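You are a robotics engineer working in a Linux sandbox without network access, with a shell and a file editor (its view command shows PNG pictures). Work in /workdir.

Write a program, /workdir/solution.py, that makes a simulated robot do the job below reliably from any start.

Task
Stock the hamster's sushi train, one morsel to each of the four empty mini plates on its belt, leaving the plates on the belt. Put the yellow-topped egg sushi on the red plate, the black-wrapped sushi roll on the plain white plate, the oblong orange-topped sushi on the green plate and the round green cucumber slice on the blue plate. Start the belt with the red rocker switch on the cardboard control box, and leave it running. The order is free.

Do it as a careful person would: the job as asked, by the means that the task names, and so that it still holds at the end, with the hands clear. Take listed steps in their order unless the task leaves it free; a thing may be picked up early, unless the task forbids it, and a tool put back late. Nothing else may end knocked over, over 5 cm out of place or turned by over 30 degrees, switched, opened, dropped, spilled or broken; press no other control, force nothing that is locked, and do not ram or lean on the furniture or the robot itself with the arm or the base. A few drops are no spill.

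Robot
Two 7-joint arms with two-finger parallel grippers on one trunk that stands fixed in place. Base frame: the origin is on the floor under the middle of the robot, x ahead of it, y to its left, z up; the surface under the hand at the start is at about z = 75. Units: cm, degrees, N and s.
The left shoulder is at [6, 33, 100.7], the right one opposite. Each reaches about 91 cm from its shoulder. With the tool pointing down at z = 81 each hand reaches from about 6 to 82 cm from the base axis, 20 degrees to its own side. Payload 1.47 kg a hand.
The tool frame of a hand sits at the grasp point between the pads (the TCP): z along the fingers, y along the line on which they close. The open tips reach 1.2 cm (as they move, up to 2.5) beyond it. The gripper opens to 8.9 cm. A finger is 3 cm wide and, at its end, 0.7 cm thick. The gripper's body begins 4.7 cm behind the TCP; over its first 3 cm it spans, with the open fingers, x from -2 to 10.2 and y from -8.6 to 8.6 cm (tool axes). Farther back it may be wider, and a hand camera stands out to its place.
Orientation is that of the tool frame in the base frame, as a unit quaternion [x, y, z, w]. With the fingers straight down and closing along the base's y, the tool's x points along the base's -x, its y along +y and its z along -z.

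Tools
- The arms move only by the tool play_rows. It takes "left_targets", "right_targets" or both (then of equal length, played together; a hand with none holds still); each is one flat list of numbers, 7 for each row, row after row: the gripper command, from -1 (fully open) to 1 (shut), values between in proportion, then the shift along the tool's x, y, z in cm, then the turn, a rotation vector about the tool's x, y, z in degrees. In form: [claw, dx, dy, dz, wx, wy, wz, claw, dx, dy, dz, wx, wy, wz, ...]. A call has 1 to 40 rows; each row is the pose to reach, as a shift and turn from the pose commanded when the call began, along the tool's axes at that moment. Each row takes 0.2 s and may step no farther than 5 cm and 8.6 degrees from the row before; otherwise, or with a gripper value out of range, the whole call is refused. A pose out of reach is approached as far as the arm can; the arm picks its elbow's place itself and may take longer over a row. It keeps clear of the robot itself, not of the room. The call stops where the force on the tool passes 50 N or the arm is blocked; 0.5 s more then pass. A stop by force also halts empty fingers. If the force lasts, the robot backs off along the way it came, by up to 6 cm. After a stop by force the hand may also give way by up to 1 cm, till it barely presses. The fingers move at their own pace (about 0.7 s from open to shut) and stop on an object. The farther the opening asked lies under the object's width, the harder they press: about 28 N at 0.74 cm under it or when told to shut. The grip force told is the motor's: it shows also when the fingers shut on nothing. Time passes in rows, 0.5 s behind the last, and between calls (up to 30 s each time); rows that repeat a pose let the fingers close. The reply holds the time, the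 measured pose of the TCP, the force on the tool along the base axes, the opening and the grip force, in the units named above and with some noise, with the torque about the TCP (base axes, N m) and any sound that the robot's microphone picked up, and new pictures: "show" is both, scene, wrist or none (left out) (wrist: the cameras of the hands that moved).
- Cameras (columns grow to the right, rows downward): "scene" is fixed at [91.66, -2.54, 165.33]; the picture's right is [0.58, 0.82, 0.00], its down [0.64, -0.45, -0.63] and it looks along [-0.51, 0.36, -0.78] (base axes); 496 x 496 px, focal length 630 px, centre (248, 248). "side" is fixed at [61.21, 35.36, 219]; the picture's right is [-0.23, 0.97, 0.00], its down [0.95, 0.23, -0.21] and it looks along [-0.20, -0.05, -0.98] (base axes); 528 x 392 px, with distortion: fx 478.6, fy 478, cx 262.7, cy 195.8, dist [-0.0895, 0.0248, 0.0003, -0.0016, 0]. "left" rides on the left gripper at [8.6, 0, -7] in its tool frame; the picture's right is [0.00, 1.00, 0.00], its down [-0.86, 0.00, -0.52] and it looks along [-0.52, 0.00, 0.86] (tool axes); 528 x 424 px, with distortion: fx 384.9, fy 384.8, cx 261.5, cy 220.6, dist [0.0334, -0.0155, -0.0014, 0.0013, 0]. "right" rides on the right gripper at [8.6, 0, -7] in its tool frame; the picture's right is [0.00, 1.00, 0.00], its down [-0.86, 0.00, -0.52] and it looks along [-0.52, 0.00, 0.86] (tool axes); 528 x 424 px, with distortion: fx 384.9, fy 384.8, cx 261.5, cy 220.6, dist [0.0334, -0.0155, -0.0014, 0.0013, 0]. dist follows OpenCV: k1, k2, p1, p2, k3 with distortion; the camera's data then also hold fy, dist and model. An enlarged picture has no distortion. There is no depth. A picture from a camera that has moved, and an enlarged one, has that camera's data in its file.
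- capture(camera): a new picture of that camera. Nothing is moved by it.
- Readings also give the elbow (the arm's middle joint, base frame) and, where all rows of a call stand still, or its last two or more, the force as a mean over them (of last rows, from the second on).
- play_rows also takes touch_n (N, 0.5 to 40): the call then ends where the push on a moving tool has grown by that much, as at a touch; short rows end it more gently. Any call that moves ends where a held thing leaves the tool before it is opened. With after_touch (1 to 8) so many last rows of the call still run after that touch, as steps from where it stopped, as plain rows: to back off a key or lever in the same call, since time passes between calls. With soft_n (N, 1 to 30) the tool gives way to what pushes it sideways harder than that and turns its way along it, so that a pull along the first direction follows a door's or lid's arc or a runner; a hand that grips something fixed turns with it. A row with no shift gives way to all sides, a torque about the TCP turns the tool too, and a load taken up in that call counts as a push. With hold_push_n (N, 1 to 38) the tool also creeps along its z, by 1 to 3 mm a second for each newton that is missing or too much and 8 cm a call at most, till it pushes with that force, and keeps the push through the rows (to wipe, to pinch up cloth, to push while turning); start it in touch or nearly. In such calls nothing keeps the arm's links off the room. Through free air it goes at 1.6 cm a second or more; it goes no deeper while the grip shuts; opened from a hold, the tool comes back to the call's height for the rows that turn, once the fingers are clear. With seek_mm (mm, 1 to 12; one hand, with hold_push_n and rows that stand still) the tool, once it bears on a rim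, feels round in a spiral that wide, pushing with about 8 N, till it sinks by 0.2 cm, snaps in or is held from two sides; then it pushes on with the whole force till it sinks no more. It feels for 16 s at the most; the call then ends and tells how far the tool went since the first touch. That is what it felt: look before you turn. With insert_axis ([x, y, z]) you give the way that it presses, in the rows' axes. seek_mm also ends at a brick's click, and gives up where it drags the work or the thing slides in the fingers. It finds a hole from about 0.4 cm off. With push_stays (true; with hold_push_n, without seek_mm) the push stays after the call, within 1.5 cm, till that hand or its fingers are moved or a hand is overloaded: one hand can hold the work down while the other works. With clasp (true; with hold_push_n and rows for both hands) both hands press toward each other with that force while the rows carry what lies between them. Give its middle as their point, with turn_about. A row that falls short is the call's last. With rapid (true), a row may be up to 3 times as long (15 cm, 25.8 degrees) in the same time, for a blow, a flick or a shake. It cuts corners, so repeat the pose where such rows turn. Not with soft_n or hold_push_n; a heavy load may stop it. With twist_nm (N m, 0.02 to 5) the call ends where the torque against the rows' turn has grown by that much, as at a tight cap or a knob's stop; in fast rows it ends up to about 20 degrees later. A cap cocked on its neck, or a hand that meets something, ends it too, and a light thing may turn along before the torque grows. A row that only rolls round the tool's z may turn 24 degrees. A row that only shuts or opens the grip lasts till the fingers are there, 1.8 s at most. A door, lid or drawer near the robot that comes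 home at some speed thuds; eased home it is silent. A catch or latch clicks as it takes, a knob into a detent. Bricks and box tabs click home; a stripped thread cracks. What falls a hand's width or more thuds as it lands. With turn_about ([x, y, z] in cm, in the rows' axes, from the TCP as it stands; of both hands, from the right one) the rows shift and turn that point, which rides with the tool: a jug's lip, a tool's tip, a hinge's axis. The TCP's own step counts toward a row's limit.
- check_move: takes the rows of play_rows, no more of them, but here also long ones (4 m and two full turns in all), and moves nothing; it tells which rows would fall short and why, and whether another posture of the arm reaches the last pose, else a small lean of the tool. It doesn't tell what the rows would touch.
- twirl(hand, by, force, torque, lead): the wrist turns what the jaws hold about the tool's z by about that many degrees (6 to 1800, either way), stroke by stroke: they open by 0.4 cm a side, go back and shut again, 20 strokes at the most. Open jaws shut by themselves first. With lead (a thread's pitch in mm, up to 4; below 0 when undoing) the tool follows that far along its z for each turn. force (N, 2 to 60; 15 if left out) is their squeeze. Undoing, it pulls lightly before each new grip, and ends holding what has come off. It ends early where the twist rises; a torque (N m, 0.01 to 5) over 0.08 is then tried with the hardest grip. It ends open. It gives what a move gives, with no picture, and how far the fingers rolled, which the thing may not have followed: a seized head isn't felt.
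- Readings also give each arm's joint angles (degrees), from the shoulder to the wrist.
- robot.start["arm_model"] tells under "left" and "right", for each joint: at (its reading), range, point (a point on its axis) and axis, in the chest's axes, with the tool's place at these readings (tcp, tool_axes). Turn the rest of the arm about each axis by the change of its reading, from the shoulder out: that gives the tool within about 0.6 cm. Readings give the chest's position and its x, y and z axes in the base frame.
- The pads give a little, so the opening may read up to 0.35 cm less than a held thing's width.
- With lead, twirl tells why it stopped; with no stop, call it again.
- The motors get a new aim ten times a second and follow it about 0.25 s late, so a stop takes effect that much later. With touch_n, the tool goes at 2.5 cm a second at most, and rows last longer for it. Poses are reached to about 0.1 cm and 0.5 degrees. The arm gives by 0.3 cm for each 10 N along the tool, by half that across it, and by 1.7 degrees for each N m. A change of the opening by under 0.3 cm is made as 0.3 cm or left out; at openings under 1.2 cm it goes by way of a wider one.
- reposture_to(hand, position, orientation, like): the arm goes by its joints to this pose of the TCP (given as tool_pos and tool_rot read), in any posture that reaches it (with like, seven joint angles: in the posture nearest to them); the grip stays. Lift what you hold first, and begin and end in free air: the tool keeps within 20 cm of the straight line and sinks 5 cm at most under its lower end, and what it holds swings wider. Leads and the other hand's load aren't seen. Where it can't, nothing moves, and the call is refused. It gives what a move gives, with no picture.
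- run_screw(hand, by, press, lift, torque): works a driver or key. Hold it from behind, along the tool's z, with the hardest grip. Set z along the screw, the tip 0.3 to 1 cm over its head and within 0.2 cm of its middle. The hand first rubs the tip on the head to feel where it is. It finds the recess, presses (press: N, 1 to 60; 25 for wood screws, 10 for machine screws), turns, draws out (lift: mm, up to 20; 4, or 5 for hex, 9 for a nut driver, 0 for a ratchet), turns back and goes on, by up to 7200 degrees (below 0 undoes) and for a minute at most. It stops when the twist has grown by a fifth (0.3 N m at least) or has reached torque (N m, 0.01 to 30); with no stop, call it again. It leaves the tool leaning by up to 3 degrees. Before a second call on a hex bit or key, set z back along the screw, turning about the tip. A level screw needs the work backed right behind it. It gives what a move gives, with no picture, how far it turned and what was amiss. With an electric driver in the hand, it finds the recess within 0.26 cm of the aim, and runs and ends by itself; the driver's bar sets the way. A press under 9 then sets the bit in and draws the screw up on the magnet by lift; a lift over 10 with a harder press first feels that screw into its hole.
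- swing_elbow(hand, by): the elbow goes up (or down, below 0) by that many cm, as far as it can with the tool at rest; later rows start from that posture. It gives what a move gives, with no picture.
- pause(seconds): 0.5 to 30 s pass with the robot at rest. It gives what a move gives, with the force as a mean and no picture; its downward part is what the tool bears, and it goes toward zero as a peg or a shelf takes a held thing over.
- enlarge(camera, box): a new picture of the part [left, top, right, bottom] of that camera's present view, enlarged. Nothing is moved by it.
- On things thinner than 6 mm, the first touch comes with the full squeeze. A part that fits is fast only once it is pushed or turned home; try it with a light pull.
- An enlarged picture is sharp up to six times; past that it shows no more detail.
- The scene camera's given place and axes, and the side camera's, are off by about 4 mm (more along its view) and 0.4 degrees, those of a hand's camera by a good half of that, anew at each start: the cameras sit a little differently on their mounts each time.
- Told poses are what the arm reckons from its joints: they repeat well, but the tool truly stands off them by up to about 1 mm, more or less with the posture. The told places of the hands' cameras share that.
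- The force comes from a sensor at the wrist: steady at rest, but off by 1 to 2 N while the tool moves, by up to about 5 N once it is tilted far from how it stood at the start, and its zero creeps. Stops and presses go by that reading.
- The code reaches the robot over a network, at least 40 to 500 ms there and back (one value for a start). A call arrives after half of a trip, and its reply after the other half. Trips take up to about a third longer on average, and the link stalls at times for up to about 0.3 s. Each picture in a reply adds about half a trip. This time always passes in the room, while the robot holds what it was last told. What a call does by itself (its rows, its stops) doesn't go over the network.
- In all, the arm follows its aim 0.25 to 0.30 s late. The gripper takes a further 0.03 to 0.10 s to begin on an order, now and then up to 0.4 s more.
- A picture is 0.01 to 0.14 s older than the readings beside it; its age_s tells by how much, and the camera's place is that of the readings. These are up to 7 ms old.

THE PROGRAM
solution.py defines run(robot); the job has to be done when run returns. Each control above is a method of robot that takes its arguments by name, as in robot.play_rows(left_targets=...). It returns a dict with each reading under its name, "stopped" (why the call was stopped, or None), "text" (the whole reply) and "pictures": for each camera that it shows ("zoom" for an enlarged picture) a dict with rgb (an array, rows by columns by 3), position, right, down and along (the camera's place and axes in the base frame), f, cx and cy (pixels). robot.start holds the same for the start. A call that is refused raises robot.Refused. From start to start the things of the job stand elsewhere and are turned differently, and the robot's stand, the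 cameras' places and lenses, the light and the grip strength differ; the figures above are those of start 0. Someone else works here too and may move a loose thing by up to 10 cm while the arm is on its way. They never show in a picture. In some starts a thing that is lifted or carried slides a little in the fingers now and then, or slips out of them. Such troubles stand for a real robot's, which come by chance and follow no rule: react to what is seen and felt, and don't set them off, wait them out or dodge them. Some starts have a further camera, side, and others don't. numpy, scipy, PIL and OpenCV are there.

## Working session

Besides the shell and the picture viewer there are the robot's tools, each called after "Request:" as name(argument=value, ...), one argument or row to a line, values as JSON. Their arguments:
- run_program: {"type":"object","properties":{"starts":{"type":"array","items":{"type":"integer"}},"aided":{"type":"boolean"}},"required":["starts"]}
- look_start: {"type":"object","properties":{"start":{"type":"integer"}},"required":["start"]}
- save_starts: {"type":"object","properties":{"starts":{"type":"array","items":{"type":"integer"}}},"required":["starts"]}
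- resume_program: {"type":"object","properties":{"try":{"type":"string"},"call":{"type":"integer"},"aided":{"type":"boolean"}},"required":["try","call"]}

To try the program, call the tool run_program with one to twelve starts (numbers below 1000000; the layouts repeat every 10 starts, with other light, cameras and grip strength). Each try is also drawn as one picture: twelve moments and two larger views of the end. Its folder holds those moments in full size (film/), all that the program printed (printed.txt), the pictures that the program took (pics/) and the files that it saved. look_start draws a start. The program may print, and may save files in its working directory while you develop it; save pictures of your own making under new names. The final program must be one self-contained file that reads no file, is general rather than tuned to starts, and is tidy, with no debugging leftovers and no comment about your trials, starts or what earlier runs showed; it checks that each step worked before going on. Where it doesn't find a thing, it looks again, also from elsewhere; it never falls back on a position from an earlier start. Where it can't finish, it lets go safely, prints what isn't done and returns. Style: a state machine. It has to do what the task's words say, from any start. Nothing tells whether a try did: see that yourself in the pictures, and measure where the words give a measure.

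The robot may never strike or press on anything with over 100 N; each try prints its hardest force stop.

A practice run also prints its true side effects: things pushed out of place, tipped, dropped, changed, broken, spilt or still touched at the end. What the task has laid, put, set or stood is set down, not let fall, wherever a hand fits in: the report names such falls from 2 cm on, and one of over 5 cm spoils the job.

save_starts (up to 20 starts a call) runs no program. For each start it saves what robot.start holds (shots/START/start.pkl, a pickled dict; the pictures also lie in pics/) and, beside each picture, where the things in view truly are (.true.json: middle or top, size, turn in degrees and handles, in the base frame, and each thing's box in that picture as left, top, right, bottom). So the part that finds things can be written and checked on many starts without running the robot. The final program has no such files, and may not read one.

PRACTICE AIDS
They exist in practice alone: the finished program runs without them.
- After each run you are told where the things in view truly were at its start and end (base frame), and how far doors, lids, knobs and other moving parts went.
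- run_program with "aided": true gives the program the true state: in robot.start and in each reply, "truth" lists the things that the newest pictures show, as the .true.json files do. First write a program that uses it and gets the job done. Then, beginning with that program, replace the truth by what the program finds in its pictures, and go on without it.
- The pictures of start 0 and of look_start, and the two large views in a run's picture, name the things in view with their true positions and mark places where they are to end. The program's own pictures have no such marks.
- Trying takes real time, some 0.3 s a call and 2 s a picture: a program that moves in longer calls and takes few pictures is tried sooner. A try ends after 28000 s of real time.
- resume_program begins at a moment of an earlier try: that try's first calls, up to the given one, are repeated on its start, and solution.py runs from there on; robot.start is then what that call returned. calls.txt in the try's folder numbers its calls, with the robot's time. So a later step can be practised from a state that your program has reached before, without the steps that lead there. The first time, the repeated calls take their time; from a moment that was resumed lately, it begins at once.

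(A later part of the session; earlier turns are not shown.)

```bash
cd /workdir && cat part_v.py part_m.py
```

```text
# ----------------------------------------------------------------------------- pictures

def ramp(values, zero, one):
    return np.clip((values - zero) / (one - zero), 0, 1)


def disc_kernel(diameter):
    return cv2.getStructuringElement(cv2.MORPH_ELLIPSE, (int(diameter) | 1,) * 2)


class View:
    """A picture and its camera."""

    def __init__(self, picture):
        self.rgb = picture["rgb"]
        self.axes = np.array([picture[name] for name in ("right", "down", "along")], float)
        self.eye = np.array(picture["position"], float)
        self.focal = np.array([picture["f"], picture.get("fy", picture["f"])])
        self.middle = np.array([picture["cx"], picture["cy"]])
        self.distortion = picture.get("dist", np.zeros(5))
        self.size = np.array(self.rgb.shape[1::-1])

    def pixels(self, points):
        """Where points show; those far out of view are put well off the picture."""
        local = (points - self.eye) @ self.axes.T
        x, y = np.moveaxis(local[..., :2] / np.maximum(local[..., 2:], 1e-3), -1, 0)
        k1, k2, p1, p2, k3 = self.distortion
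        r2 = np.minimum(x * x + y * y, 1.5)
        radial = 1 + r2 * (k1 + r2 * (k2 + r2 * k3))
        bent = np.stack([x * radial + 2 * p1 * x * y + p2 * (r2 + 2 * x * x),
                         y * radial + 2 * p2 * x * y + p1 * (r2 + 2 * y * y)], axis=-1)
        return np.where(r2[..., None] < 1.5, bent * self.focal + self.middle, -9999.0)

    def shows(self, point):
        pixel = self.pixels(point)
        return bool((pixel > 2).all() and (pixel < self.size - 2).all())

    def scale(self, point):
        """Pixels to a cm at this point."""
        return self.focal[0] / max((point - self.eye) @ self.axes[2], 1.0)

    def slide(self, point, shift):
        """The point at the same height that shows this many pixels farther on."""
        pixel, moved = self.pixels(point) + shift, np.array(point, float)
        for _ in range(4):
            slope = (self.pixels(moved + 0.01 * np.eye(3)[:2]) - self.pixels(moved)) / 0.01
            moved[:2] += np.linalg.lstsq(slope.T, pixel - self.pixels(moved), rcond=None)[0]
        return moved

    def sample(self, image, points):
        """The image's values at a grid of points; 0 where they are out of view."""
        return cv2.remap(image.astype(np.float32), self.pixels(points).astype(np.float32), None,
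                         cv2.INTER_LINEAR)

    @cached_property
    def colours(self):
        """Hue, saturation and brightness, with the picture's own white as white."""
        rgb = cv2.GaussianBlur(self.rgb.astype(np.float32), (0, 0), 0.6) + 1
        value = rgb.max(axis=2)
        brightest = np.percentile(value, 99)
        pale = (rgb.min(axis=2) > 0.76 * value) & (value > 0.55 * brightest)
        white = np.median(rgb[pale], axis=0) if pale.mean() > 0.02 else np.full(3, brightest)
        return cv2.split(cv2.cvtColor((rgb / white).astype(np.float32), cv2.COLOR_RGB2HSV))

    def likeness(self, colour, point):
        """Per pixel, from 0 to 1, how well it fits a colour of the things round this point."""
        hue, saturation, value = self.colours
        if colour == "black":
            window = np.ones((int(2.2 * self.scale(point)) | 1,) * 2, np.uint8)
            around = cv2.morphologyEx(value, cv2.MORPH_CLOSE, window)
            return np.maximum(ramp(value / around, 0.6, 0.3), ramp(value, 0.12, 0.07))
        if colour == "table":
            return ramp(saturation, 0.3, 0.2) * ramp(value, 0.2, 0.35)
        if colour == "white":
            return ramp(saturation, 0.36, 0.22) * ramp(value, 0.45, 0.75)
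        if colour == "china":
            smooth = cv2.morphologyEx(value * ramp(saturation, 0.36, 0.24), cv2.MORPH_OPEN,
                                      disc_kernel(1.5 * self.scale(point)))
            return ramp(smooth / max(smooth.max(), 0.3), 0.55, 0.85)
        if colour == "yellow":      # shade makes it both deeper and redder
            hue = hue + 12 * (saturation - 0.5)
        low, high, saturated = HUES[colour]
        off_hue = np.abs(wrap(hue - (low + high) / 2)) - (high - low) / 2
        return (ramp(off_hue, 2.5, -1.5) * ramp(saturation, 0.6 * saturated, saturated)
                * ramp(value, 0.04, 0.1))


# Colour: [hue from, hue to, the saturation from which it counts in full].
HUES = {"red": (-25, 13, 0.55), "orange": (9, 29, 0.68), "yellow": (41.5, 64, 0.48),
        "pale green": (62, 150, 0.12), "green": (70, 150, 0.28), "blue": (195, 250, 0.3)}


def outline_kernel(corners, blur):
    """Weights that compare the inside of the corners' hull (pixels round 0) with its outside."""
    half = int(np.abs(corners).max() + 3 * blur + 1)
    hull = cv2.convexHull(corners.astype(np.float32))[:, 0]
    normals = unit((np.roll(hull, -1, axis=0) - hull) @ [[0, -1], [1, 0]]).astype(np.float32)
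    grid = np.mgrid[-half:half + 1, -half:half + 1][::-1].transpose(1, 2, 0).astype(np.float32)
    depth = (np.sum(hull * normals, axis=1) - grid @ normals.T).min(axis=2) / blur
    weights = depth * np.exp(-depth ** 2 / 2)
    inside, outside = np.maximum(weights, 0), np.maximum(-weights, 0)
    return inside / inside.sum() - outside / outside.sum()


def match_outline(view, image, point, corners, reach, blur):
    """Score and pixel shift of the best place near the point for a body with these corners."""
    grain = min(1.0, 2.2 / (blur * view.scale(point)))
    centre = view.pixels(point)
    kernel = outline_kernel((view.pixels(point + corners) - centre) * grain,
                            max(blur * view.scale(point) * grain, 0.8))
    span = int(reach * view.scale(point) * grain) + 1
    half = span + len(kernel) // 2
    warp = np.column_stack([grain * np.eye(2), half - grain * centre])
    patch = cv2.warpAffine(image.astype(np.float32), warp, (2 * half + 1,) * 2)
    scores = cv2.matchTemplate(patch, kernel.astype(np.float32), cv2.TM_CCORR)
    scores[disc_kernel(2 * span) == 0] = -1
    best = scores.max()
    peaks, _ = ndimage.label(scores >= best - 0.04)
    peak = (peaks == peaks.flat[scores.argmax()]) * (scores - best + 0.041)
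    return float(best), (np.array(ndimage.center_of_mass(peak))[::-1] - span) / grain


# ---------------------------------------------------------------------- morsels and plates

def cylinder(radius, bottom, top):
    rim = radius * heading_vector(np.arange(0, 360, 15))
    return np.array([[x, y, z] for x, y in rim for z in (bottom, top)])


def slab(length, width, bottom, top, rounding=0.25):
    corners = cylinder(rounding, bottom, top)
    return corners + np.sign(corners.round(6)) * [length / 2 - rounding, width / 2 - rounding, 0]


def tipped(corners, rest):
    """The corners of a sushi that has fallen toward +x, its middle now this high."""
    return Rotation.from_euler("y", 90, degrees=True).apply(corners - 0.55 * UP) + rest * UP


@dataclass(eq=False)
class Posture:
    """One way for a thing to lie: the part that is looked for, and its size to the fingers."""
    colour: str
    corners: np.ndarray
    period: int = 0         # turn after which it looks the same; 0 if it is round
    width: float = 0.0
    height: float = 0.0
    upright: bool = True
    wrapping: np.ndarray = None


@dataclass
class Sighting:
    point: np.ndarray       # under the thing's middle, on what bears it
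    yaw: float
    posture: Posture
    score: float


@dataclass(eq=False)
class Thing:
    name: str
    colour: str
    radius: float
    postures: list
    sure: float = 0.5       # the score from which a fit counts

    def fit(self, view, near, reach, tipped_too):
        """The thing, if it shows within reach of a point on the surface that bears it."""
        fits = [fit_posture(view, posture, near, reach) for posture in self.postures
                if posture.upright or tipped_too]
        best = max(fits, key=lambda fit: fit.score + 0.15 * fit.posture.upright)
        return best if best.score > self.sure else None


def fit_posture(view, posture, near, reach):
    image = cv2.GaussianBlur(view.likeness(posture.colour, near).astype(np.float32), (0, 0),
                             0.03 * view.scale(near))
    size = np.ptp(posture.corners, axis=0).max()

    def best_of(yaws, point, reach, blur):
        turns = Rotation.from_euler("z", np.reshape(yaws, (-1, 1)), degrees=True).as_matrix()
        matches = [match_outline(view, image, point, posture.corners @ turn.T, reach, blur)
                   for turn in turns]
        best = int(np.argmax([score for score, _ in matches]))
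        return Sighting(view.slide(point, matches[best][1]), yaws[best], posture, matches[best][0])

    rough = best_of(range(0, posture.period or 1, 15), near, reach, min(0.2, size / 4))
    fit = best_of(rough.yaw + np.arange(-10, 11, 2.5) if posture.period else [0], rough.point, 0.4, 0.08)
    if posture.wrapping is not None:
        dark = cv2.dilate(view.likeness("black", near), disc_kernel(0.1 * view.scale(near)))
        ringed, _ = match_outline(view, dark, fit.point, posture.wrapping * [1.07, 1.07, 1], 0.15, 0.06)
        fit.score = min(fit.score - 0.08, 0.15 + 1.3 * ringed)
    return fit


def plate(name, colour, radius):
    rim = cylinder(radius, 0.15, PLATE_RIM - PLATE_FLOOR)
    return Thing(name, colour, radius, [Posture(colour, rim)], sure=0.42)


def nigiri(name, colour, underside):
    upright = Posture(colour, slab(2.08, 1.1, underside, 1.08), 180, 1.1, 1.1)
    on_side = Posture(colour, tipped(slab(1.1, 2.08, underside, 1.08), 0.55), 360, 2.2, 1.1, False)
    return Thing(name, colour, 1.15, [upright, on_side])


def maki(name):
    wrapping = cylinder(0.7, 0, 1.1)
    upright = Posture("green", cylinder(0.21, 1.08, 1.12), 0, 1.4, 1.1, True, wrapping)
    on_side = Posture("black", tipped(wrapping, 0.7), 180, 1.4, 1.4, False)
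    return Thing(name, "black", 0.7, [upright, on_side])


def cucumber(name):
    return Thing(name, "pale green", 0.95, [Posture("pale green", cylinder(0.94, 0, 0.5), 0, 1.88, 0.5)])


# In the order of serving: what stands least in the fingers' way goes first.
MENU = {cucumber("cucumber slice"): plate("blue plate", "blue", 1.5),
        maki("sushi roll"): plate("white plate", "china", 1.7),
        nigiri("orange-topped sushi", "orange", 0.8): plate("green plate", "green", 1.5),
        nigiri("egg sushi", "yellow", 0.7): plate("red plate", "red", 1.33)}
ROCKER = np.array([[u, v, z] for u, top in ((-1.4, 0), (1.4, 0.35)) for v in (-0.85, 0.85) for z in (-0.5, top)])
SWITCH = Thing("belt switch", "red", 1.9, [Posture("red", ROCKER, 360)])


def camera_offset(view, position, rotation, opening):
    """How far [right, down] a hand's camera sits off its told place, by the fingertips; or None."""
    steps = np.arange(-1.3, 1.3, 0.02)
    tip = TIP - FINGER_LINK + math.sqrt(FINGER_LINK ** 2 - (opening / 2 - 0.9) ** 2)
    inward = np.r_[np.ones(20), np.zeros(21)] / 20
    edge = np.r_[-np.ones(4), 0, np.ones(4)] / 4
    offsets = []
    for side in (-1, 1):
        face = level_grid(tip + steps, side * (opening / 2 + FINGER_THICKNESS + steps), FINGER_HALF_WIDTH)
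        face = position + face[..., ::-1] @ rotation.as_matrix().T
        light = np.log(view.sample(view.colours[2], face) + 0.05)
        corner = np.minimum(cv2.sepFilter2D(light, -1, inward, edge), cv2.sepFilter2D(light, -1, edge, inward))
        corner[np.abs(steps) > 0.9] = corner[:, np.abs(steps) > 0.9] = 0
        if corner.max() < 0.35:
            return None
        expected = face[len(steps) // 2, len(steps) // 2]
        seen = face[np.unravel_index(corner.argmax(), corner.shape)]
        offsets.append((view.pixels(expected) - view.pixels(seen)) / view.scale(expected))
    agree = np.abs(offsets[0] - offsets[1]) < [0.5, 0.12]
    return np.mean(offsets, axis=0) if agree.all() else None


# ------------------------------------------------------------------ searching whole pictures

def level_grid(xs, ys, z):
    return np.stack(np.broadcast_arrays(xs[:, None], ys[None, :], z), axis=-1)


def spot_morsel(view, morsel, shop, height):
    """(score, point) of the lone patches of a morsel's colour and size on a level of the shop."""
    grain = 0.2
    local = level_grid(np.arange(TABLE_FRONT - 6, 24, grain), np.arange(-80, 60, grain), height)
    middles = shop.to_room(local) + 0.7 * morsel.postures[0].height * UP
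    shown = view.sample(np.ones(view.size[::-1]), middles) > 0.9
    if not shown.any():
        return []
    colour = view.sample(view.likeness(morsel.colour, middles[shown].mean(axis=0)), middles)
    colour = cv2.morphologyEx(colour, cv2.MORPH_CLOSE, disc_kernel(0.9 / grain))
    not_table = 1 - view.sample(view.likeness("table", None), middles)
    not_table = cv2.blur(not_table * shown * (local[..., 0] > TABLE_FRONT + 1), (27, 27))
    patches, _ = ndimage.label(colour > 0.3)
    found = []
    for label, where in enumerate(ndimage.find_objects(patches), 1):
        index = tuple((part.start + part.stop) // 2 for part in where)
        area = colour[where][patches[where] == label].sum() * grain ** 2
        if (area > 0.3 and max(patches[where].shape) * grain < 4 and local[index][0] > TABLE_FRONT - 1
                and abs(support_height(local[index]) - height) < 0.5
                and shop.in_sight(view.eye, middles[index], 0, FIXTURES)[0]):
            score = min(area / morsel.radius ** 2, 1) * ramp(not_table[index], 0.7, 0.12).clip(0.2)
            score *= 0.5 if local[index][0] > FLOOR_FRONT else 1
            found.append((float(score), shop.to_room([*local[index][:2], support_height(local[index])])))
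    return [spot for spot in found if spot[0] > 0.08]


def spot_shop(views):
    """The likeliest place of the restaurant, by the oval of its belt and its red switch; or None."""
    grain = 0.5
    points = level_grid(np.arange(0, 130, grain), np.arange(-120, 120, grain), TABLE_Z + BELT_HEIGHT)

    def mosaic(colour):
        maps = [view.sample(view.likeness(colour, None), points) for view in views]
        if colour == "white":
            maps = [cv2.morphologyEx(image, cv2.MORPH_TOPHAT, disc_kernel(6 / grain)) for image in maps]
        return np.max(maps, axis=0)

    white = mosaic("white")
    red = cv2.dilate(cv2.blur(mosaic("red"), (3, 3)), disc_kernel(5 / grain))
    around = level_grid(*[np.arange(-18, 18.1, grain)] * 2, TABLE_Z)
    best, shop = 0.2, None
    for heading in range(-177, 181, 3):
        trial = Shop(np.zeros(2), heading)
        across = np.abs(belt_offset(trial.to_shop(around)) - BELT_RADIUS)
        belt, flanks = across < BELT_HALF_WIDTH, np.abs(across - BELT_HALF_WIDTH - 1.1) < 0.9
        scores = cv2.filter2D(white, -1, belt / belt.sum() - flanks / flanks.sum(), borderType=cv2.BORDER_CONSTANT)
        scores *= 1 + ndimage.shift(red, -trial.to_room([*SWITCH_AT, 0])[:2] / grain, order=0)
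        scores *= trial.to_shop(points)[..., 0] > -TABLE_FRONT
        if scores.max() > best:
            best = scores.max()
            shop = Shop(points[np.unravel_index(scores.argmax(), scores.shape)][:2], heading)
    return shop


def fit_shop(view, rough):
    """The restaurant's place by the edges of its belt in a close view from above; or None."""
    middle = rough.to_room([0, 0, BELT_HEIGHT])
    white = cv2.morphologyEx(view.likeness("white", middle), cv2.MORPH_CLOSE,
                             disc_kernel(0.6 * view.scale(middle)))
    travel = np.linspace(0, BELT_LENGTH, 300)
    values = np.array([*rough.origin, rough.heading, rough.table_z])
    for blur in (0.7, 0.2):
        image = cv2.GaussianBlur(white, (0, 0), blur * view.scale(middle))
        lines = np.array([belt_points(travel, BELT_RADIUS + side * (BELT_HALF_WIDTH + beyond * blur))
                          for beyond in (-1.3, 1.3) for side in (-1, 1)])
        lines = np.dstack([lines, np.full(lines.shape[:2], BELT_HEIGHT)])

        def misfit(trial):
            seen = view.sample(image, Shop(trial[:2], *trial[2:]).to_room(lines))
            return seen[2:].mean() - seen[:2].mean()

        simplex = values + np.vstack([np.zeros(4), blur * np.diag([1, 1, 4, 2])])
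        result = optimize.minimize(misfit, values, method="Nelder-Mead",
                                   options={"initial_simplex": simplex, "xatol": 0.01})
        values = result.x
    if -result.fun < 0.3:
        return None
    return Shop(values[:2], values[2], TABLE_Z if abs(values[3] - TABLE_Z) < 0.8 else values[3])


def scan_belt(view, thing, shop):
    """The point of the belt that shows most of a plate's colour."""
    line = shop.belt_line()
    patch = np.vstack([cylinder(share * thing.radius, 0, 0.2) for share in (0.4, 0.8)])
    cover = view.sample(view.likeness(thing.colour, line.mean(axis=0)), line[:, None] + patch).mean(axis=1)
    return line[cover.argmax()]


# ------------------------------------------------------------------------ arms and cameras

class Setback(Exception):
    """A step did not work out; the state machine decides how to go on."""


class Slip(Setback):
    """What a hand held has left its fingers."""


class Arms:
    """The robot's moves, in terms of poses and openings."""

    def __init__(self, robot):
        self.robot = robot
        self.reply = robot.start
        self.asked_opening = {hand: robot.start[f"{hand}_opening"] for hand in SHOULDERS}

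    def reading(self, hand, name):
        return self.reply[f"{hand}_{name}"]

    def frame(self, hand):
        rotation = Rotation.from_quat(self.reading(hand, "tool_rot"))
        return np.array(self.reading(hand, "tool_pos"), float), rotation

    def pose(self, hand):
        """The measured pose, its facing counted the way that the last joint is wound."""
        position, rotation = self.frame(hand)
        facing, pitch, roll = rotation.as_euler("ZYX", degrees=True)
        wound = azimuth(hand, position) + OUTWARD[hand] * self.reading(hand, "joint angles")[6]
        return np.array([*position, wound + wrap(facing - wound), -pitch, wrap(roll - 180)])

    def elbow_twist(self, hand):
        return abs(self.reading(hand, "joint angles")[2])

    def off_by(self, hand, pose):
        """How far the fingertips are from where this pose has them, at the worst."""
        position, rotation = self.frame(hand)
        turn = (rotation.inv() * Rotation.from_matrix(tool_axes(pose[3:]))).magnitude()
        return np.linalg.norm(position - pose[:3]) + 2 * TIP * turn

    def rows(self, hand, poses):
        position, rotation = self.frame(hand)
        poses = np.atleast_2d(poses)
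        shifts = rotation.inv().apply(poses[:, :3] - position)
        turns = (rotation.inv() * Rotation.from_matrix(tool_axes(poses[:, 3:]))).as_rotvec(degrees=True)
        claw = np.clip(1 - 2 * self.asked_opening[hand] / FULL_OPENING, -1, 1)
        return np.column_stack([np.full(len(poses), claw), shifts, turns]).ravel().tolist()

    def play(self, hand, rows, **options):
        self.reply = self.robot.play_rows(**{f"{hand}_targets": rows}, **options)
        if "left the tool" in str(self.reply["stopped"]):
            raise Slip(f"the morsel slipped from the {hand} hand")
        return self.reply["stopped"]

    def in_reach(self, hand, poses):
        verdict = self.robot.check_move(**{f"{hand}_targets": self.rows(hand, poses)})
        return "fall short" not in verdict["text"]

    def move(self, hand, waypoints, step):
        """Go through the waypoints, in stretches that are checked first, with the elbow kept up."""
        ahead = list(waypoints)
        while ahead:
            poses = sample_line([self.pose(hand), *ahead], step)[1:]
            stretch, ahead = poses[:22], list(poses[22:])
            if len(stretch) > 8 and not self.in_reach(hand, stretch):
                raise Setback(f"the {hand} arm cannot follow its way")
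            stopped = self.play(hand, self.rows(hand, stretch))
            if not stopped and 0.4 < self.off_by(hand, stretch[-1]) < 4.5:
                stopped = self.play(hand, self.rows(hand, sample_line([self.pose(hand), stretch[-1]], step)[1:]))
            if stopped or self.off_by(hand, stretch[-1]) > 1.0:
                raise Setback(f"the {hand} arm did not arrive: {stopped or 'it fell short'}")
            if ahead and 30 < self.elbow_twist(hand) < 100:
                self.reply = self.robot.swing_elbow(hand=hand, by=20)

    def feel(self, hand, goal, force, step):
        """Go straight toward the goal until the push reaches this force; whether it did."""
        poses = sample_line([self.pose(hand), goal], step)[1:]
        return bool(self.play(hand, self.rows(hand, poses[:40]), touch_n=force))

    def swing_to(self, hand, pose):
        """Go by the joints, through free air, and arrive with the elbow up."""
        outward, toward = OUTWARD[hand], azimuth(hand, pose)
        like = [float(-outward * toward), 0, 0, 100, 0, 70, float(outward * (pose[3] - toward))]
        orientation = Rotation.from_matrix(tool_axes(pose[3:])).as_quat().tolist()
        for _ in range(3):
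            with contextlib.suppress(self.robot.Refused):
                self.reply = self.robot.reposture_to(hand=hand, position=pose[:3].tolist(),
                                                     orientation=orientation, like=like)
                break
        if self.off_by(hand, pose) > 1.0:
            raise Setback(f"the {hand} arm found no way through the air")

    def set_opening(self, hand, opening):
        if opening != self.asked_opening[hand]:
            self.asked_opening[hand] = opening
            self.play(hand, self.rows(hand, self.pose(hand))[:1] + [0.0] * 6)

    def pause(self, seconds):
        self.reply = self.robot.pause(seconds=seconds)

    def grip_force(self, hand):
        first = self.reading(hand, "grasp_force")
        self.pause(0.5)
        return (first + self.reading(hand, "grasp_force")) / 2


class Cameras:
    """Takes pictures, and learns from the fingertips in them how the hands' cameras sit."""

    def __init__(self, robot, arms):
        self.robot, self.arms = robot, arms
        self.fixed = [name for name in robot.start["pictures"] if name not in SHOULDERS]
        self.start_frames = {hand: arms.frame(hand) for hand in SHOULDERS}
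        self.offsets = {hand: [] for hand in SHOULDERS}

    def as_view(self, camera, picture):
        view = View(picture)
        if camera in SHOULDERS:
            offset = camera_offset(view, *self.arms.frame(camera), self.arms.reading(camera, "opening"))
            if offset is not None:
                self.offsets[camera].append(offset)
            if self.offsets[camera]:
                view.eye = view.eye + np.median(self.offsets[camera], axis=0) @ view.axes[:2]
        return view

    def aim(self, camera):
        """The camera's present place and lens, without a new picture."""
        view = View(self.robot.start["pictures"][camera])
        if camera in SHOULDERS:
            (position, rotation), (start, start_rotation) = self.arms.frame(camera), self.start_frames[camera]
            turn = rotation * start_rotation.inv()
            view.eye, view.axes = position + turn.apply(view.eye - start), turn.apply(view.axes)
        return view

    def look(self, camera):
        return self.as_view(camera, self.robot.capture(camera=camera)["pictures"][camera])

    def zoom(self, camera, point, radius):
        aim = self.aim(camera)
        centre = np.clip(aim.pixels(point), 0, aim.size)
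        half = np.maximum(radius * aim.scale(point), 24) * aim.size / aim.size[1]
        box = [*np.maximum(centre - half, 0), *np.minimum(centre + half, aim.size)]
        picture = self.robot.enlarge(camera=camera, box=[int(edge) for edge in box])["pictures"]["zoom"]
        return self.as_view(camera, picture)

    def inspect(self, camera, thing, near, reach, tipped_too=False):
        """The thing, if an enlarged picture shows it within reach of this point."""
        if not self.aim(camera).shows(near):
            return None
        return thing.fit(self.zoom(camera, near + 0.4 * UP, reach + 2.5), near, reach, tipped_too)
```

```bash
cd /workdir && cat part_s.py part_d.py part_f.py
```

```text
# --------------------------------------------------------------------- the state machine

class State(enum.Enum):
    CLEAR_VIEW = "clear_view"
    FIND_SHOP = "find_shop"
    SURVEY_BELT = "survey_belt"
    FIND_MORSELS = "find_morsels"
    PLAN = "plan"
    APPROACH = "approach"
    GRIP = "grip"
    CARRY = "carry"
    SET_DOWN = "set_down"
    CHECK_PLACE = "check_place"
    REVIEW = "review"
    PRESS_SWITCH = "press_switch"
    CHECK_BELT = "check_belt"
    RECOVER = "recover"
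    WITHDRAW = "withdraw"
    DONE = "done"


MAX_ERRANDS, MAX_RELAYS, MAX_SEARCHES, MAX_SHUNTS, MAX_SETBACKS = 10, 4, 3, 5, 16
PRESS_FORCES = (16, 30, 38)
SQUEEZES = (0.05, 0.06, 0.07, 0.08, 0.09, 0.1, 0.12, 0.14, 0.16, 0.18)
BELT_VIEWPOINTS = [(31, 0, 0), (34, 45, 22), (34, -45, 22)]     # distance, turn and slant


class Job:
    """Each state is a method that does one step, checks it and returns the next state."""

    def __init__(self, robot):
        self.arms = Arms(robot)
        self.cameras = Cameras(robot, self.arms)
        self.stock = Stock()
        self.tries = Counter()
        self.errand = None
        self.attempt = None         # (hand, pose) of the stance that is being tried
        self.lost_near = None       # where to look first for a morsel that has gone
        self.former_plates = None   # the plates' places before the belt was run to bring one round
        self.holding = self.reviewed = self.belt_wanted = self.belt_running = False

    # ---- getting about

    def is_parked(self, hand):
        return self.arms.off_by(hand, parking(hand)) < 2

    def hand_costs(self):
        """A hand that is already out is preferred."""
        return {hand: 0.7 * self.is_parked(hand) for hand in SHOULDERS}

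    def cheapest(self, stance):
        options = {hand: stance(hand) for hand in SHOULDERS}
        hand = min(options, key=lambda hand: options[hand][0] + self.hand_costs()[hand])
        return (hand, options[hand][1]) if np.isfinite(options[hand][0]) else (None, None)

    def route(self, hand, goal):
        if self.stock.shop is None:
            return [self.arms.pose(hand), goal]
        return plan_route(self.stock.shop, hand, self.arms.pose(hand), goal,
                          self.arms.asked_opening[hand], self.stock.obstacles(), False)

    def follow(self, hand, route):
        if route is None:
            raise Setback(f"there is no free way for the {hand} hand")
        if self.arms.off_by(hand, route[-1]) > 0.2:
            self.arms.move(hand, route[1:], 4.0)

    def travel(self, hand, goal):
        """Take an empty hand to a pose: directly if it is near, else high over everything."""
        here, shop = self.arms.pose(hand), self.stock.shop
        near = (abs(azimuth(hand, goal) - azimuth(hand, here)) < 25 and abs(goal[3] - here[3]) < 90
                and self.arms.elbow_twist(hand) < 35)
        if not (near and shop and self.route(hand, goal)):
            height = (shop.table_z if shop else TABLE_Z) + TRAVEL_HEIGHT
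            self.follow(hand, self.route(hand, perch(hand, here, height)))
            self.arms.swing_to(hand, perch(hand, goal, height))
        self.follow(hand, self.route(hand, goal))

    def park(self, but=None):
        for hand in SHOULDERS:
            if hand != but and not self.is_parked(hand):
                self.travel(hand, parking(hand))

    def bring(self, hand, goal, opening):
        self.park(but=hand)
        self.arms.set_opening(hand, opening)
        self.travel(hand, goal)

    def overlook(self, local, distance, turn, slant):
        """Put a hand's camera over a point of the shop; returns that hand, or None."""
        shop = self.stock.shop
        hand, pose = self.cheapest(
            lambda hand: best_overlook(shop, hand, shop.to_room(local), distance, shop.heading + turn, slant))
        if hand:
            self.bring(hand, pose, FULL_OPENING)
        return hand

    def overlook_belt(self, viewpoint):
        hand = self.overlook([-1, 0, BELT_HEIGHT], *viewpoint)
        if hand is None:
            raise Setback("no hand can look down on the belt")
        return hand

    # ---- finding things

    def search(self, camera, morsels, tipped_too):
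        """Look through this camera's whole picture for these morsels; returns those not found."""
        stock, view, missing = self.stock, self.cameras.look(camera), []
        for morsel in morsels:
            levels = (0, BELT_HEIGHT) if morsel in stock.handled else (0,)
            spots = [spot for level in levels for spot in spot_morsel(view, morsel, stock.shop, level)]
            looks = (self.cameras.inspect(camera, morsel, point, 1.5, tipped_too)
                     for _, point in sorted(spots, key=lambda spot: -spot[0])[:5])
            if not stock.note(morsel, next(filter(None, looks), None)):
                missing.append(morsel)
        return missing

    def lookouts(self):
        """Points of the shop to look down on, the likeliest first."""
        points = np.array([[-33, -15, 0], [-33, 15, 0], [-33, -45, 0], [-33, 45, 0],
                           [-10, -12, 0], [-10, 20, 0], [10, 0, 0], [-14, -40, 0]], float)
        if self.lost_near is None:
            return points
        return points[np.argsort(level_distance(points, self.stock.shop.to_shop(self.lost_near)))]

    def aim_pick(self, reach):
        """Look at the morsel and shift the pick onto it; False if the errand no longer fits it."""
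        stock, errand, morsel = self.stock, self.errand, self.errand.morsel
        before = stock.sightings[morsel]
        tipped_too = morsel in stock.handled or not before.posture.upright
        seen = stock.note(morsel, self.cameras.inspect(errand.hand, morsel, before.point, reach, tipped_too))
        if seen and morsel not in stock.served and seen.posture is before.posture:
            turn = wrap(seen.yaw - before.yaw, seen.posture.period or 360)
            if abs(turn) < 20 and level_distance(seen.point, before.point) < 1.5:
                errand.pick = poses_at(seen.point + seen.posture.height / 2 * UP,
                                       errand.pick[3:] + [turn, 0, 0], errand.held)
                return True
        self.arms.move(errand.hand, [backed_off(errand.pick, LOOK_BACK)], 3.0)
        if seen is None:
            stock.failures.append(self.attempt)
            self.lost_near = before.point
            self.search(errand.hand, [morsel], tipped_too)
        return False

    def choose_errand(self, morsel):
        """Straight to the plate if that can be done, else by way of the table."""
        purposes = ["plate"] if self.stock.sightings[morsel].posture.upright else ["right"]
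        if self.tries["relay", morsel] < MAX_RELAYS and plate_in_reach(self.stock, morsel):
            purposes.append("table")
        errands = (best_errand(self.stock, morsel, purpose, self.hand_costs()) for purpose in purposes)
        return next(filter(None, errands), None)

    # ---- handling a morsel

    def lower_fingers(self):
        """Bring the fingertips just over the surface round the morsel, or over the plates' rims."""
        stock, arms, errand, hand = self.stock, self.arms, self.errand, self.errand.hand
        base, gap = stock.sightings[errand.morsel].point, tip_gap(errand.posture)
        if stock.by_a_plate(base) and base[2] > stock.shop.table_z + FLOOR_HEIGHT + 1:
            errand.pick = shifted(errand.pick, (stock.shop.table_z + OVER_RIM - base[2] - gap) * UP)
            arms.move(hand, [shifted(errand.pick, HOVER * UP)], 1.0)
            if arms.feel(hand, errand.pick, 2.0, 0.15):
                raise Setback(f"something is in the way by the {errand.morsel.name}")
            return
        arms.move(hand, [shifted(errand.pick, HOVER * UP)], 1.0)
        if not arms.feel(hand, shifted(errand.pick, -1.1 * UP), 2.5, 0.12):
            raise Setback(f"no surface was felt under the {errand.morsel.name}")
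        surplus = arms.pose(hand)[2] + gap - errand.pick[2]
        if surplus > (0.3 if stock.handled else 0.9):
            raise Setback(f"the fingers met something over the {errand.morsel.name}")
        if abs(surplus) > 0.15 and abs(base[2] - stock.shop.table_z) < 0.01 and not stock.handled:
            stock.raise_table(surplus)
            errand.place = shifted(errand.place, surplus * UP)
        errand.pick = shifted(errand.pick, surplus * UP)
        arms.move(hand, [errand.pick], 1.0)

    def pinch(self):
        """Close a little farther each time, till the morsel is just felt; whether it was."""
        arms, hand, width = self.arms, self.errand.hand, self.errand.width
        for squeeze in SQUEEZES:
            arms.set_opening(hand, width + 0.4)
            arms.set_opening(hand, width - squeeze)
            force = arms.grip_force(hand)
            if force >= 0.5:
                return arms.reading(hand, "opening") < width + 0.3
        return False

    def release(self, pose, leeway):
        """Lower the morsel to this pose or till it touches, open a little and draw back."""
        arms, hand = self.arms, self.errand.hand
        arms.move(hand, [shifted(pose, HOVER * UP)], 1.5)
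        for _ in range(2):
            if not arms.feel(hand, pose, 2.0, 0.2) or arms.pose(hand)[2] < pose[2] + leeway:
                break
        else:
            arms.move(hand, [backed_off(pose, LOOK_BACK)], 1.5)
            raise Setback(f"something is in the way of the {self.errand.morsel.name}")
        self.holding = False
        arms.set_opening(hand, self.errand.width + ROOM_TO_RELEASE)
        arms.move(hand, [shifted(pose, 1.5 * UP), backed_off(pose, LOOK_BACK)], 1.5)

    def put_back(self):
        """Return the morsel to where it was taken; failing that, set it on what is below."""
        errand, here = self.errand, self.arms.pose(self.errand.hand)
        key = "put back", errand.morsel, self.tries[errand.morsel]
        self.tries[key] += 1
        if self.tries[key] == 1:
            self.follow(errand.hand, errand.route(self.stock, here, shifted(errand.pick, HOVER * UP)))
            self.release(errand.pick, HOVER)
        else:
            self.holding = False
            self.arms.feel(errand.hand, shifted(here, -20 * UP), 2.5, 0.5)
            self.arms.set_opening(errand.hand, errand.width + ROOM_TO_RELEASE)

    # ---- the states

    def clear_view(self):
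        self.park()
        return State.FIND_SHOP

    def find_shop(self):
        """Find the restaurant in the fixed cameras' pictures, else look round with the hands."""
        self.tries["shop"] += 1
        if self.tries["shop"] > MAX_SEARCHES:
            return State.WITHDRAW
        self.stock.shop, views = None, []
        if self.tries["shop"] == 1:
            views = [self.cameras.look(camera) for camera in self.cameras.fixed]
        else:
            for hand, toward in itertools.product(SHOULDERS, (-25, 10, 45)):
                facing = OUTWARD[hand] * toward
                over = SHOULDERS[hand][:2] + 45 * heading_vector(facing)
                self.bring(hand, np.array([*over, TABLE_Z + 40, facing, 50, 0]), FULL_OPENING)
                views.append(self.cameras.look(hand))
        self.stock.shop = spot_shop(views)
        return State.SURVEY_BELT if self.stock.shop else State.FIND_SHOP

    def survey_belt(self):
        """From above: where exactly the belt is, and the empty plates on it."""
        stock = self.stock
        for viewpoint in BELT_VIEWPOINTS:
            hand = self.overlook_belt(viewpoint)
            view = self.cameras.look(hand)
            if not (stock.plates or stock.sightings):
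                shop = fit_shop(view, stock.shop)
                if shop is None:
                    continue
                stock.shop = shop
            for morsel in stock.waiting():
                if morsel not in stock.plates:
                    near = scan_belt(view, MENU[morsel], stock.shop)
                    found = self.cameras.inspect(hand, MENU[morsel], near, 1.5)
                    if found:
                        stock.plates[morsel] = found.point
            if stock.plates.keys() >= set(stock.waiting()):
                break
        if not (stock.plates or stock.sightings):
            return State.FIND_SHOP
        stock.given_up |= set(stock.waiting()) - stock.plates.keys()
        if self.former_plates and stock.plates:
            stock.follow_belt(self.former_plates)
            self.former_plates = None
            return State.REVIEW
        return State.PLAN

    def find_morsels(self):
        """Find the morsels whose place is not known: with the fixed cameras, then with the hands."""
        stock = self.stock
        missing = [morsel for morsel in stock.waiting() if morsel not in stock.sightings]
        for attempt in range(MAX_SEARCHES):
            tipped_too = attempt > 0 or not stock.handled.isdisjoint(missing)
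            if missing:
                self.park()
            for camera in self.cameras.fixed:
                missing = missing and self.search(camera, missing, tipped_too)
            for local in self.lookouts():
                hand = missing and self.overlook(local, 36, *BELT_VIEWPOINTS[attempt][1:])
                if hand:
                    missing = self.search(hand, missing, tipped_too)
        stock.given_up.update(missing)
        return State.PLAN

    def plan(self):
        """Choose the next errand; with none left, go over the plates and turn to the switch."""
        stock, self.errand, self.attempt = self.stock, None, None
        if not stock.plates.keys() >= set(stock.waiting()):
            return State.SURVEY_BELT
        if not stock.sightings.keys() >= set(stock.waiting()):
            return State.FIND_MORSELS
        for morsel in stock.waiting():
            self.errand = self.choose_errand(morsel) if self.tries[morsel] < MAX_ERRANDS else None
            if self.errand:
                self.tries[morsel] += 1
                return State.APPROACH
        if stock.served and not self.reviewed:
            return State.REVIEW
        if self.tries["shunt"] < MAX_SHUNTS and not all(plate_in_reach(stock, one) for one in stock.waiting()):
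            self.tries["shunt"] += 1
            self.former_plates = stock.plates
        self.belt_wanted = True
        return State.PRESS_SWITCH

    def approach(self):
        """Close in on the morsel, looking twice on the way in case it has been moved."""
        errand, hand = self.errand, self.errand.hand
        self.attempt = hand, errand.pick
        self.bring(hand, backed_off(errand.pick, LOOK_BACK), errand.width + ROOM_TO_GRIP)
        if not self.aim_pick(2.5):
            return State.PLAN
        if not self.arms.in_reach(hand, errand.pick):
            raise Setback(f"the {hand} hand does not reach the {errand.morsel.name}")
        self.arms.move(hand, [backed_off(errand.pick, NEAR_BACK)], 3.0)
        return State.GRIP if self.aim_pick(1.0) else State.PLAN

    def grip(self):
        """Take the morsel gently, lift it, and see that its place is empty."""
        errand, morsel, hand = self.errand, self.errand.morsel, self.errand.hand
        self.lost_near, self.reviewed = self.stock.sightings[morsel].point, False
        self.lower_fingers()
        self.stock.handled.add(morsel)
        if not self.pinch():
            self.arms.set_opening(hand, self.arms.reading(hand, "opening") + 1.0)
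            raise Setback(f"the {morsel.name} was not felt between the fingers")
        self.holding = True
        self.arms.move(hand, [shifted(errand.pick, 0.7 * UP), backed_off(errand.pick, NEAR_BACK)], 1.0)
        if self.cameras.inspect(hand, morsel, self.lost_near, 0.5, not errand.posture.upright):
            raise Slip(f"the {morsel.name} stayed behind")
        return State.CARRY

    def carry(self):
        """Carry the morsel low to where it goes, and look at the plate once more."""
        stock, errand, morsel, hand = self.stock, self.errand, self.errand.morsel, self.errand.hand
        self.attempt = hand, errand.place
        self.follow(hand, errand.route(stock, self.arms.pose(hand), backed_off(errand.place, LOOK_BACK)))
        if not self.arms.in_reach(hand, errand.place):
            raise Setback(f"the {hand} hand does not reach the place for the {morsel.name}")
        if not errand.to_plate:
            self.tries["relay", morsel] += 1
            return State.SET_DOWN
        expected = stock.plates[morsel]
        found = self.cameras.inspect(hand, MENU[morsel], expected, 1.5)
        if found:
            errand.place = shifted(errand.place, found.point - expected)
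            stock.plates[morsel] = found.point
        elif (stock.shop.in_sight(self.cameras.aim(hand).eye, expected, 1.8, FIXTURES)[0]
              and not self.tries["plate", morsel]):
            self.tries["plate", morsel] += 1
            del stock.plates[morsel]
            raise Setback(f"the {MENU[morsel].name} is not where it was")
        return State.SET_DOWN

    def set_down(self):
        self.release(self.errand.place, 0.4)
        return State.CHECK_PLACE

    def check_place(self):
        """See that the morsel lies where it was put; from above, if its plate is hidden from here."""
        stock, errand, morsel = self.stock, self.errand, self.errand.morsel
        middle = errand.place[:3] + tool_axes(errand.place[3:]) @ errand.held
        self.lost_near = stock.plates[morsel] if errand.to_plate else np.r_[middle[:2], stock.shop.table_z]
        seen = stock.note(morsel, self.cameras.inspect(errand.hand, morsel, self.lost_near, 2.0, True))
        return State.REVIEW if errand.to_plate and not seen else State.PLAN

    def review(self):
        """Look at the stocked plates from above, and from other sides where glare hides a morsel."""
        stock, self.errand, self.attempt = self.stock, None, None
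        unseen = [morsel for morsel in stock.plates if morsel in stock.served
                  or (morsel in stock.handled and morsel not in stock.sightings)]
        for viewpoint in BELT_VIEWPOINTS:
            hand = unseen and self.overlook_belt(viewpoint)
            unseen = [morsel for morsel in unseen if not stock.note(
                morsel, self.cameras.inspect(hand, morsel, stock.plates[morsel], 2.0, True))]
        self.reviewed = True
        return State.PLAN

    def press_switch(self):
        """Press the far end of the red rocker to start the belt, the near end to stop it."""
        arms, shop, end = self.arms, self.stock.shop, 1.0 if self.belt_wanted else -1.0
        middle, point = (shop.to_room([*(SWITCH_AT + [along, 0]), SWITCH_HEIGHT]) for along in (0, end))
        hand, pose = self.attempt = self.cheapest(lambda hand: best_press(self.stock, hand, point))
        if hand is None:
            return State.WITHDRAW
        self.bring(hand, backed_off(pose, LOOK_BACK + 1), 0.0)
        found = self.cameras.inspect(hand, SWITCH, middle, 1.5)
        if found is None:
            raise Setback("the red switch was not seen")
        pose, force = shifted(pose, found.point - middle), PRESS_FORCES[self.tries["press"]]
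        arms.move(hand, [shifted(pose, 0.9 * UP)], 2.0)
        self.tries["press"] += 1
        arms.feel(hand, shifted(pose, -0.5 * UP), 2.0, 0.15)
        arms.feel(hand, shifted(pose, -(1.0 + 0.1 * force) * UP), force, 0.1)
        arms.move(hand, [shifted(pose, 3.5 * UP)], 2.0)
        arms.move(hand, [backed_off(pose, LOOK_BACK)], 2.0)
        self.attempt = None
        return State.CHECK_BELT

    def check_belt(self):
        """The belt runs if its plates move on between two pictures."""
        hand, places = self.overlook_belt(BELT_VIEWPOINTS[max(self.tries["press"] - 1, 0)]), []
        for _ in range(2):
            view = self.cameras.look(hand)
            places.append([scan_belt(view, its_plate, self.stock.shop) for its_plate in MENU.values()])
            self.arms.pause(1.5)
        moved = level_distance(*np.array(places))
        self.belt_running = np.sum((moved > 1.2) & (moved < 12)) >= 2
        if self.belt_running != self.belt_wanted:
            return State.PRESS_SWITCH if self.tries["press"] < len(PRESS_FORCES) else State.WITHDRAW
        self.tries["press"] = 0
        if not self.belt_running:
            self.stock.plates = {}
            return State.SURVEY_BELT
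        if self.former_plates:
            self.belt_wanted = False
            self.arms.pause(0.5 + 7 * (self.tries["shunt"] % 3))
            return State.PRESS_SWITCH
        return State.WITHDRAW

    def recover(self):
        """Put down what is held, get clear, and look again for the morsel in question."""
        stock, arms, errand = self.stock, self.arms, self.errand
        arms.pause(0.5)
        if self.attempt:
            stock.failures.append(self.attempt)
            self.attempt = None
        if self.holding:
            self.put_back()
        for hand in SHOULDERS:
            if arms.pose(hand)[2] < TABLE_Z + TRAVEL_HEIGHT - 8:
                arms.feel(hand, shifted(arms.pose(hand), 4 * UP), 10, 1.0)
        if self.tries["setbacks"] >= MAX_SETBACKS:
            return State.WITHDRAW
        if self.belt_wanted or self.belt_running:
            return State.CHECK_BELT if self.tries["press"] else State.PRESS_SWITCH
        if errand and errand.morsel in stock.handled:
            self.errand, self.lost_near = None, arms.pose(errand.hand)[:3]
            if self.search(errand.hand, [errand.morsel], True) and stock.by_a_plate(self.lost_near):
                return State.REVIEW
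        return State.PLAN if stock.shop else State.CLEAR_VIEW

    def withdraw(self):
        self.tries["withdraw"] += 1
        if self.tries["withdraw"] <= 2:
            self.park()
        return State.DONE

    def after(self, state, trouble):
        """The state that follows when this one met with trouble."""
        print(f"Setback in {state.value}: {trouble}")
        self.tries["setbacks"] += 1
        if isinstance(trouble, Slip):
            self.holding, self.attempt = False, None
        ending = state is State.WITHDRAW or self.tries["setbacks"] > MAX_SETBACKS + 2
        return State.WITHDRAW if ending else State.RECOVER

    def report(self):
        undone = [f"the {morsel.name} is not on the {its_plate.name}"
                  for morsel, its_plate in MENU.items() if morsel not in self.stock.served]
        if not self.belt_running:
            undone.append("the belt is not running")
        print("Not done: " + "; ".join(undone) if undone else "All four plates are stocked and the belt runs.")


def run(robot):
    job, state = Job(robot), State.CLEAR_VIEW
    while state is not State.DONE:
        try:
            state = getattr(job, state.value)()
        except (Setback, robot.Refused) as trouble:
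            state = job.after(state, trouble)
    job.report()


# ---- development logging (not in the final program)
import pickle as _pk
_LOG=[]; _N=[0]
def _log(*a):
    _LOG.append(' '.join(str(x) for x in a)); open('log.txt','w').write('\n'.join(_LOG)+'\n')
print=_log
np.set_printoptions(suppress=True,precision=2,linewidth=200)
def _wrap_state(name):
    f=getattr(Job,name)
    def g(self):
        r=f(self); e=self.errand
        extra=''
        if name=='plan' and e and r is State.APPROACH: extra=f'{e.morsel.name} {e.hand} pick {e.pick.round()} place {e.place.round()} plate {e.to_plate} cost {e.cost:.1f}'
        if name=='survey_belt': extra=f'{self.stock.shop.origin} {self.stock.shop.heading:.1f}'
        if name=='carry': extra=f'{self.arms.reading(e.hand,"opening")} {self.arms.reading(e.hand,"grasp_force")} {np.round(self.arms.reading(e.hand,"joint angles"))}'
        _log('%5.0f'%self.arms.reply['clock'],name,'->',r.name,extra); return r
    setattr(Job,name,g)
for _s in State:
    if _s is not State.DONE: _wrap_state(_s.value)
_insp=Cameras.inspect
def _i(self,camera,thing,near,reach,tipped_too=False):
    r=_insp(self,camera,thing,near,reach,tipped_too)
    _log('       #%d'%_N[0],camera,thing.name,'None near %s'%near if r is None else '%.2f%s %s yaw %.0f d %s'%(r.score,'' if r.posture.upright else ' TIPPED',r.point,r.yaw,(r.point-near)[:2])); return r
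Cameras.inspect=_i
_av=Cameras.as_view
def _a(self,camera,picture):
    v=_av(self,camera,picture); _N[0]+=1
    p=dict(picture); p['position']=v.eye; p['state']={k:x for k,x in self.arms.reply.items() if k not in('pictures','text','arm_model','truth')}
    _pk.dump(p,open('%03d_%s.pkl'%(_N[0],camera),'wb')); return v
Cameras.as_view=_a
_gf=Arms.grip_force
def _g(self,hand):
    f=_gf(self,hand); _log('       grip %.2f'%self.asked_opening[hand],self.reading(hand,'opening'),'%.2f'%f); return f
Arms.grip_force=_g
_fe=Arms.feel
def _f(self,hand,goal,force,step):
    r=_fe(self,hand,goal,force,step); _log('       feel',force,r,'above goal %.2f'%(self.pose(hand)[2]-goal[2]),self.reading(hand,'wrist_force')); return r
Arms.feel=_f

# ---- fault injection (practice only)
FAULTS={'cucumber slice':('drop',0.72,True),'sushi roll':('tip',),'orange-topped sushi':('tip',),'egg sushi':('drop',0.8,True)}
_TN={'cucumber slice':'cucumber slice','sushi roll':'mini sushi roll','orange-topped sushi':'carrot mini sushi','egg sushi':'egg mini sushi'}
def _truth(job,morsel):
    r=job.arms.robot.capture(camera=job.errand.hand); t=r.get('truth',[]); t=t['things'] if isinstance(t,dict) else t
    r2=job.arms.robot.capture(camera='scene'); t2=r2.get('truth',[]); t2=t2['things'] if isinstance(t2,dict) else t2
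    _log('   TRUTH',[{k:v for k,v in x.items() if k not in('box','size','name')} for x in list(t)+list(t2) if x['name']==_TN[morsel.name]][:1])
_carry=Job.carry
def _c(self):
    e=self.errand; f=FAULTS.pop(e.morsel.name,None)
    if f and f[0]=='drop':
        r=e.route(self.stock,self.arms.pose(e.hand),backed_off(e.place,LOOK_BACK))
        self.follow(e.hand,r[:max(3,int(len(r)*f[1]))]); w=self.arms.asked_opening[e.hand]
        self.arms.set_opening(e.hand,w+0.8); self.arms.pause(1); self.arms.set_opening(e.hand,w)
        _log('   FAULT drop at',self.stock.shop.to_shop(self.arms.pose(e.hand)[:3])); _truth(self,e.morsel)
        if f[2]: raise Slip('injected')
    if f and f[0]=='off':
        s=_carry(self); e.place=shifted(e.place,self.stock.shop.turn()@np.array(f[1],float)); _log('   FAULT off'); return s
    return _carry(self)
Job.carry=_c

_choose=Job.choose_errand
def _ch(self,morsel):
    f=FAULTS.get(morsel.name)
    if f and f[0]=='tip':
        del FAULTS[morsel.name]; seen=self.stock.sightings[morsel]; up=seen.posture
        fake=Posture(up.colour,up.corners,180,2.15 if up.period else up.width,up.height,True,up.wrapping)
        self.stock.sightings[morsel]=Sighting(seen.point,seen.yaw+90,fake,1)
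        e=best_errand(self.stock,morsel,'right',self.hand_costs()); self.stock.sightings[morsel]=seen
        _log('   FAULT tip',e is not None)
        if e: return e
    return _choose(self,morsel)
Job.choose_errand=_ch
_cp=Job.check_place
def _k(self):
    _truth(self,self.errand.morsel); return _cp(self)
Job.check_place=_k
```

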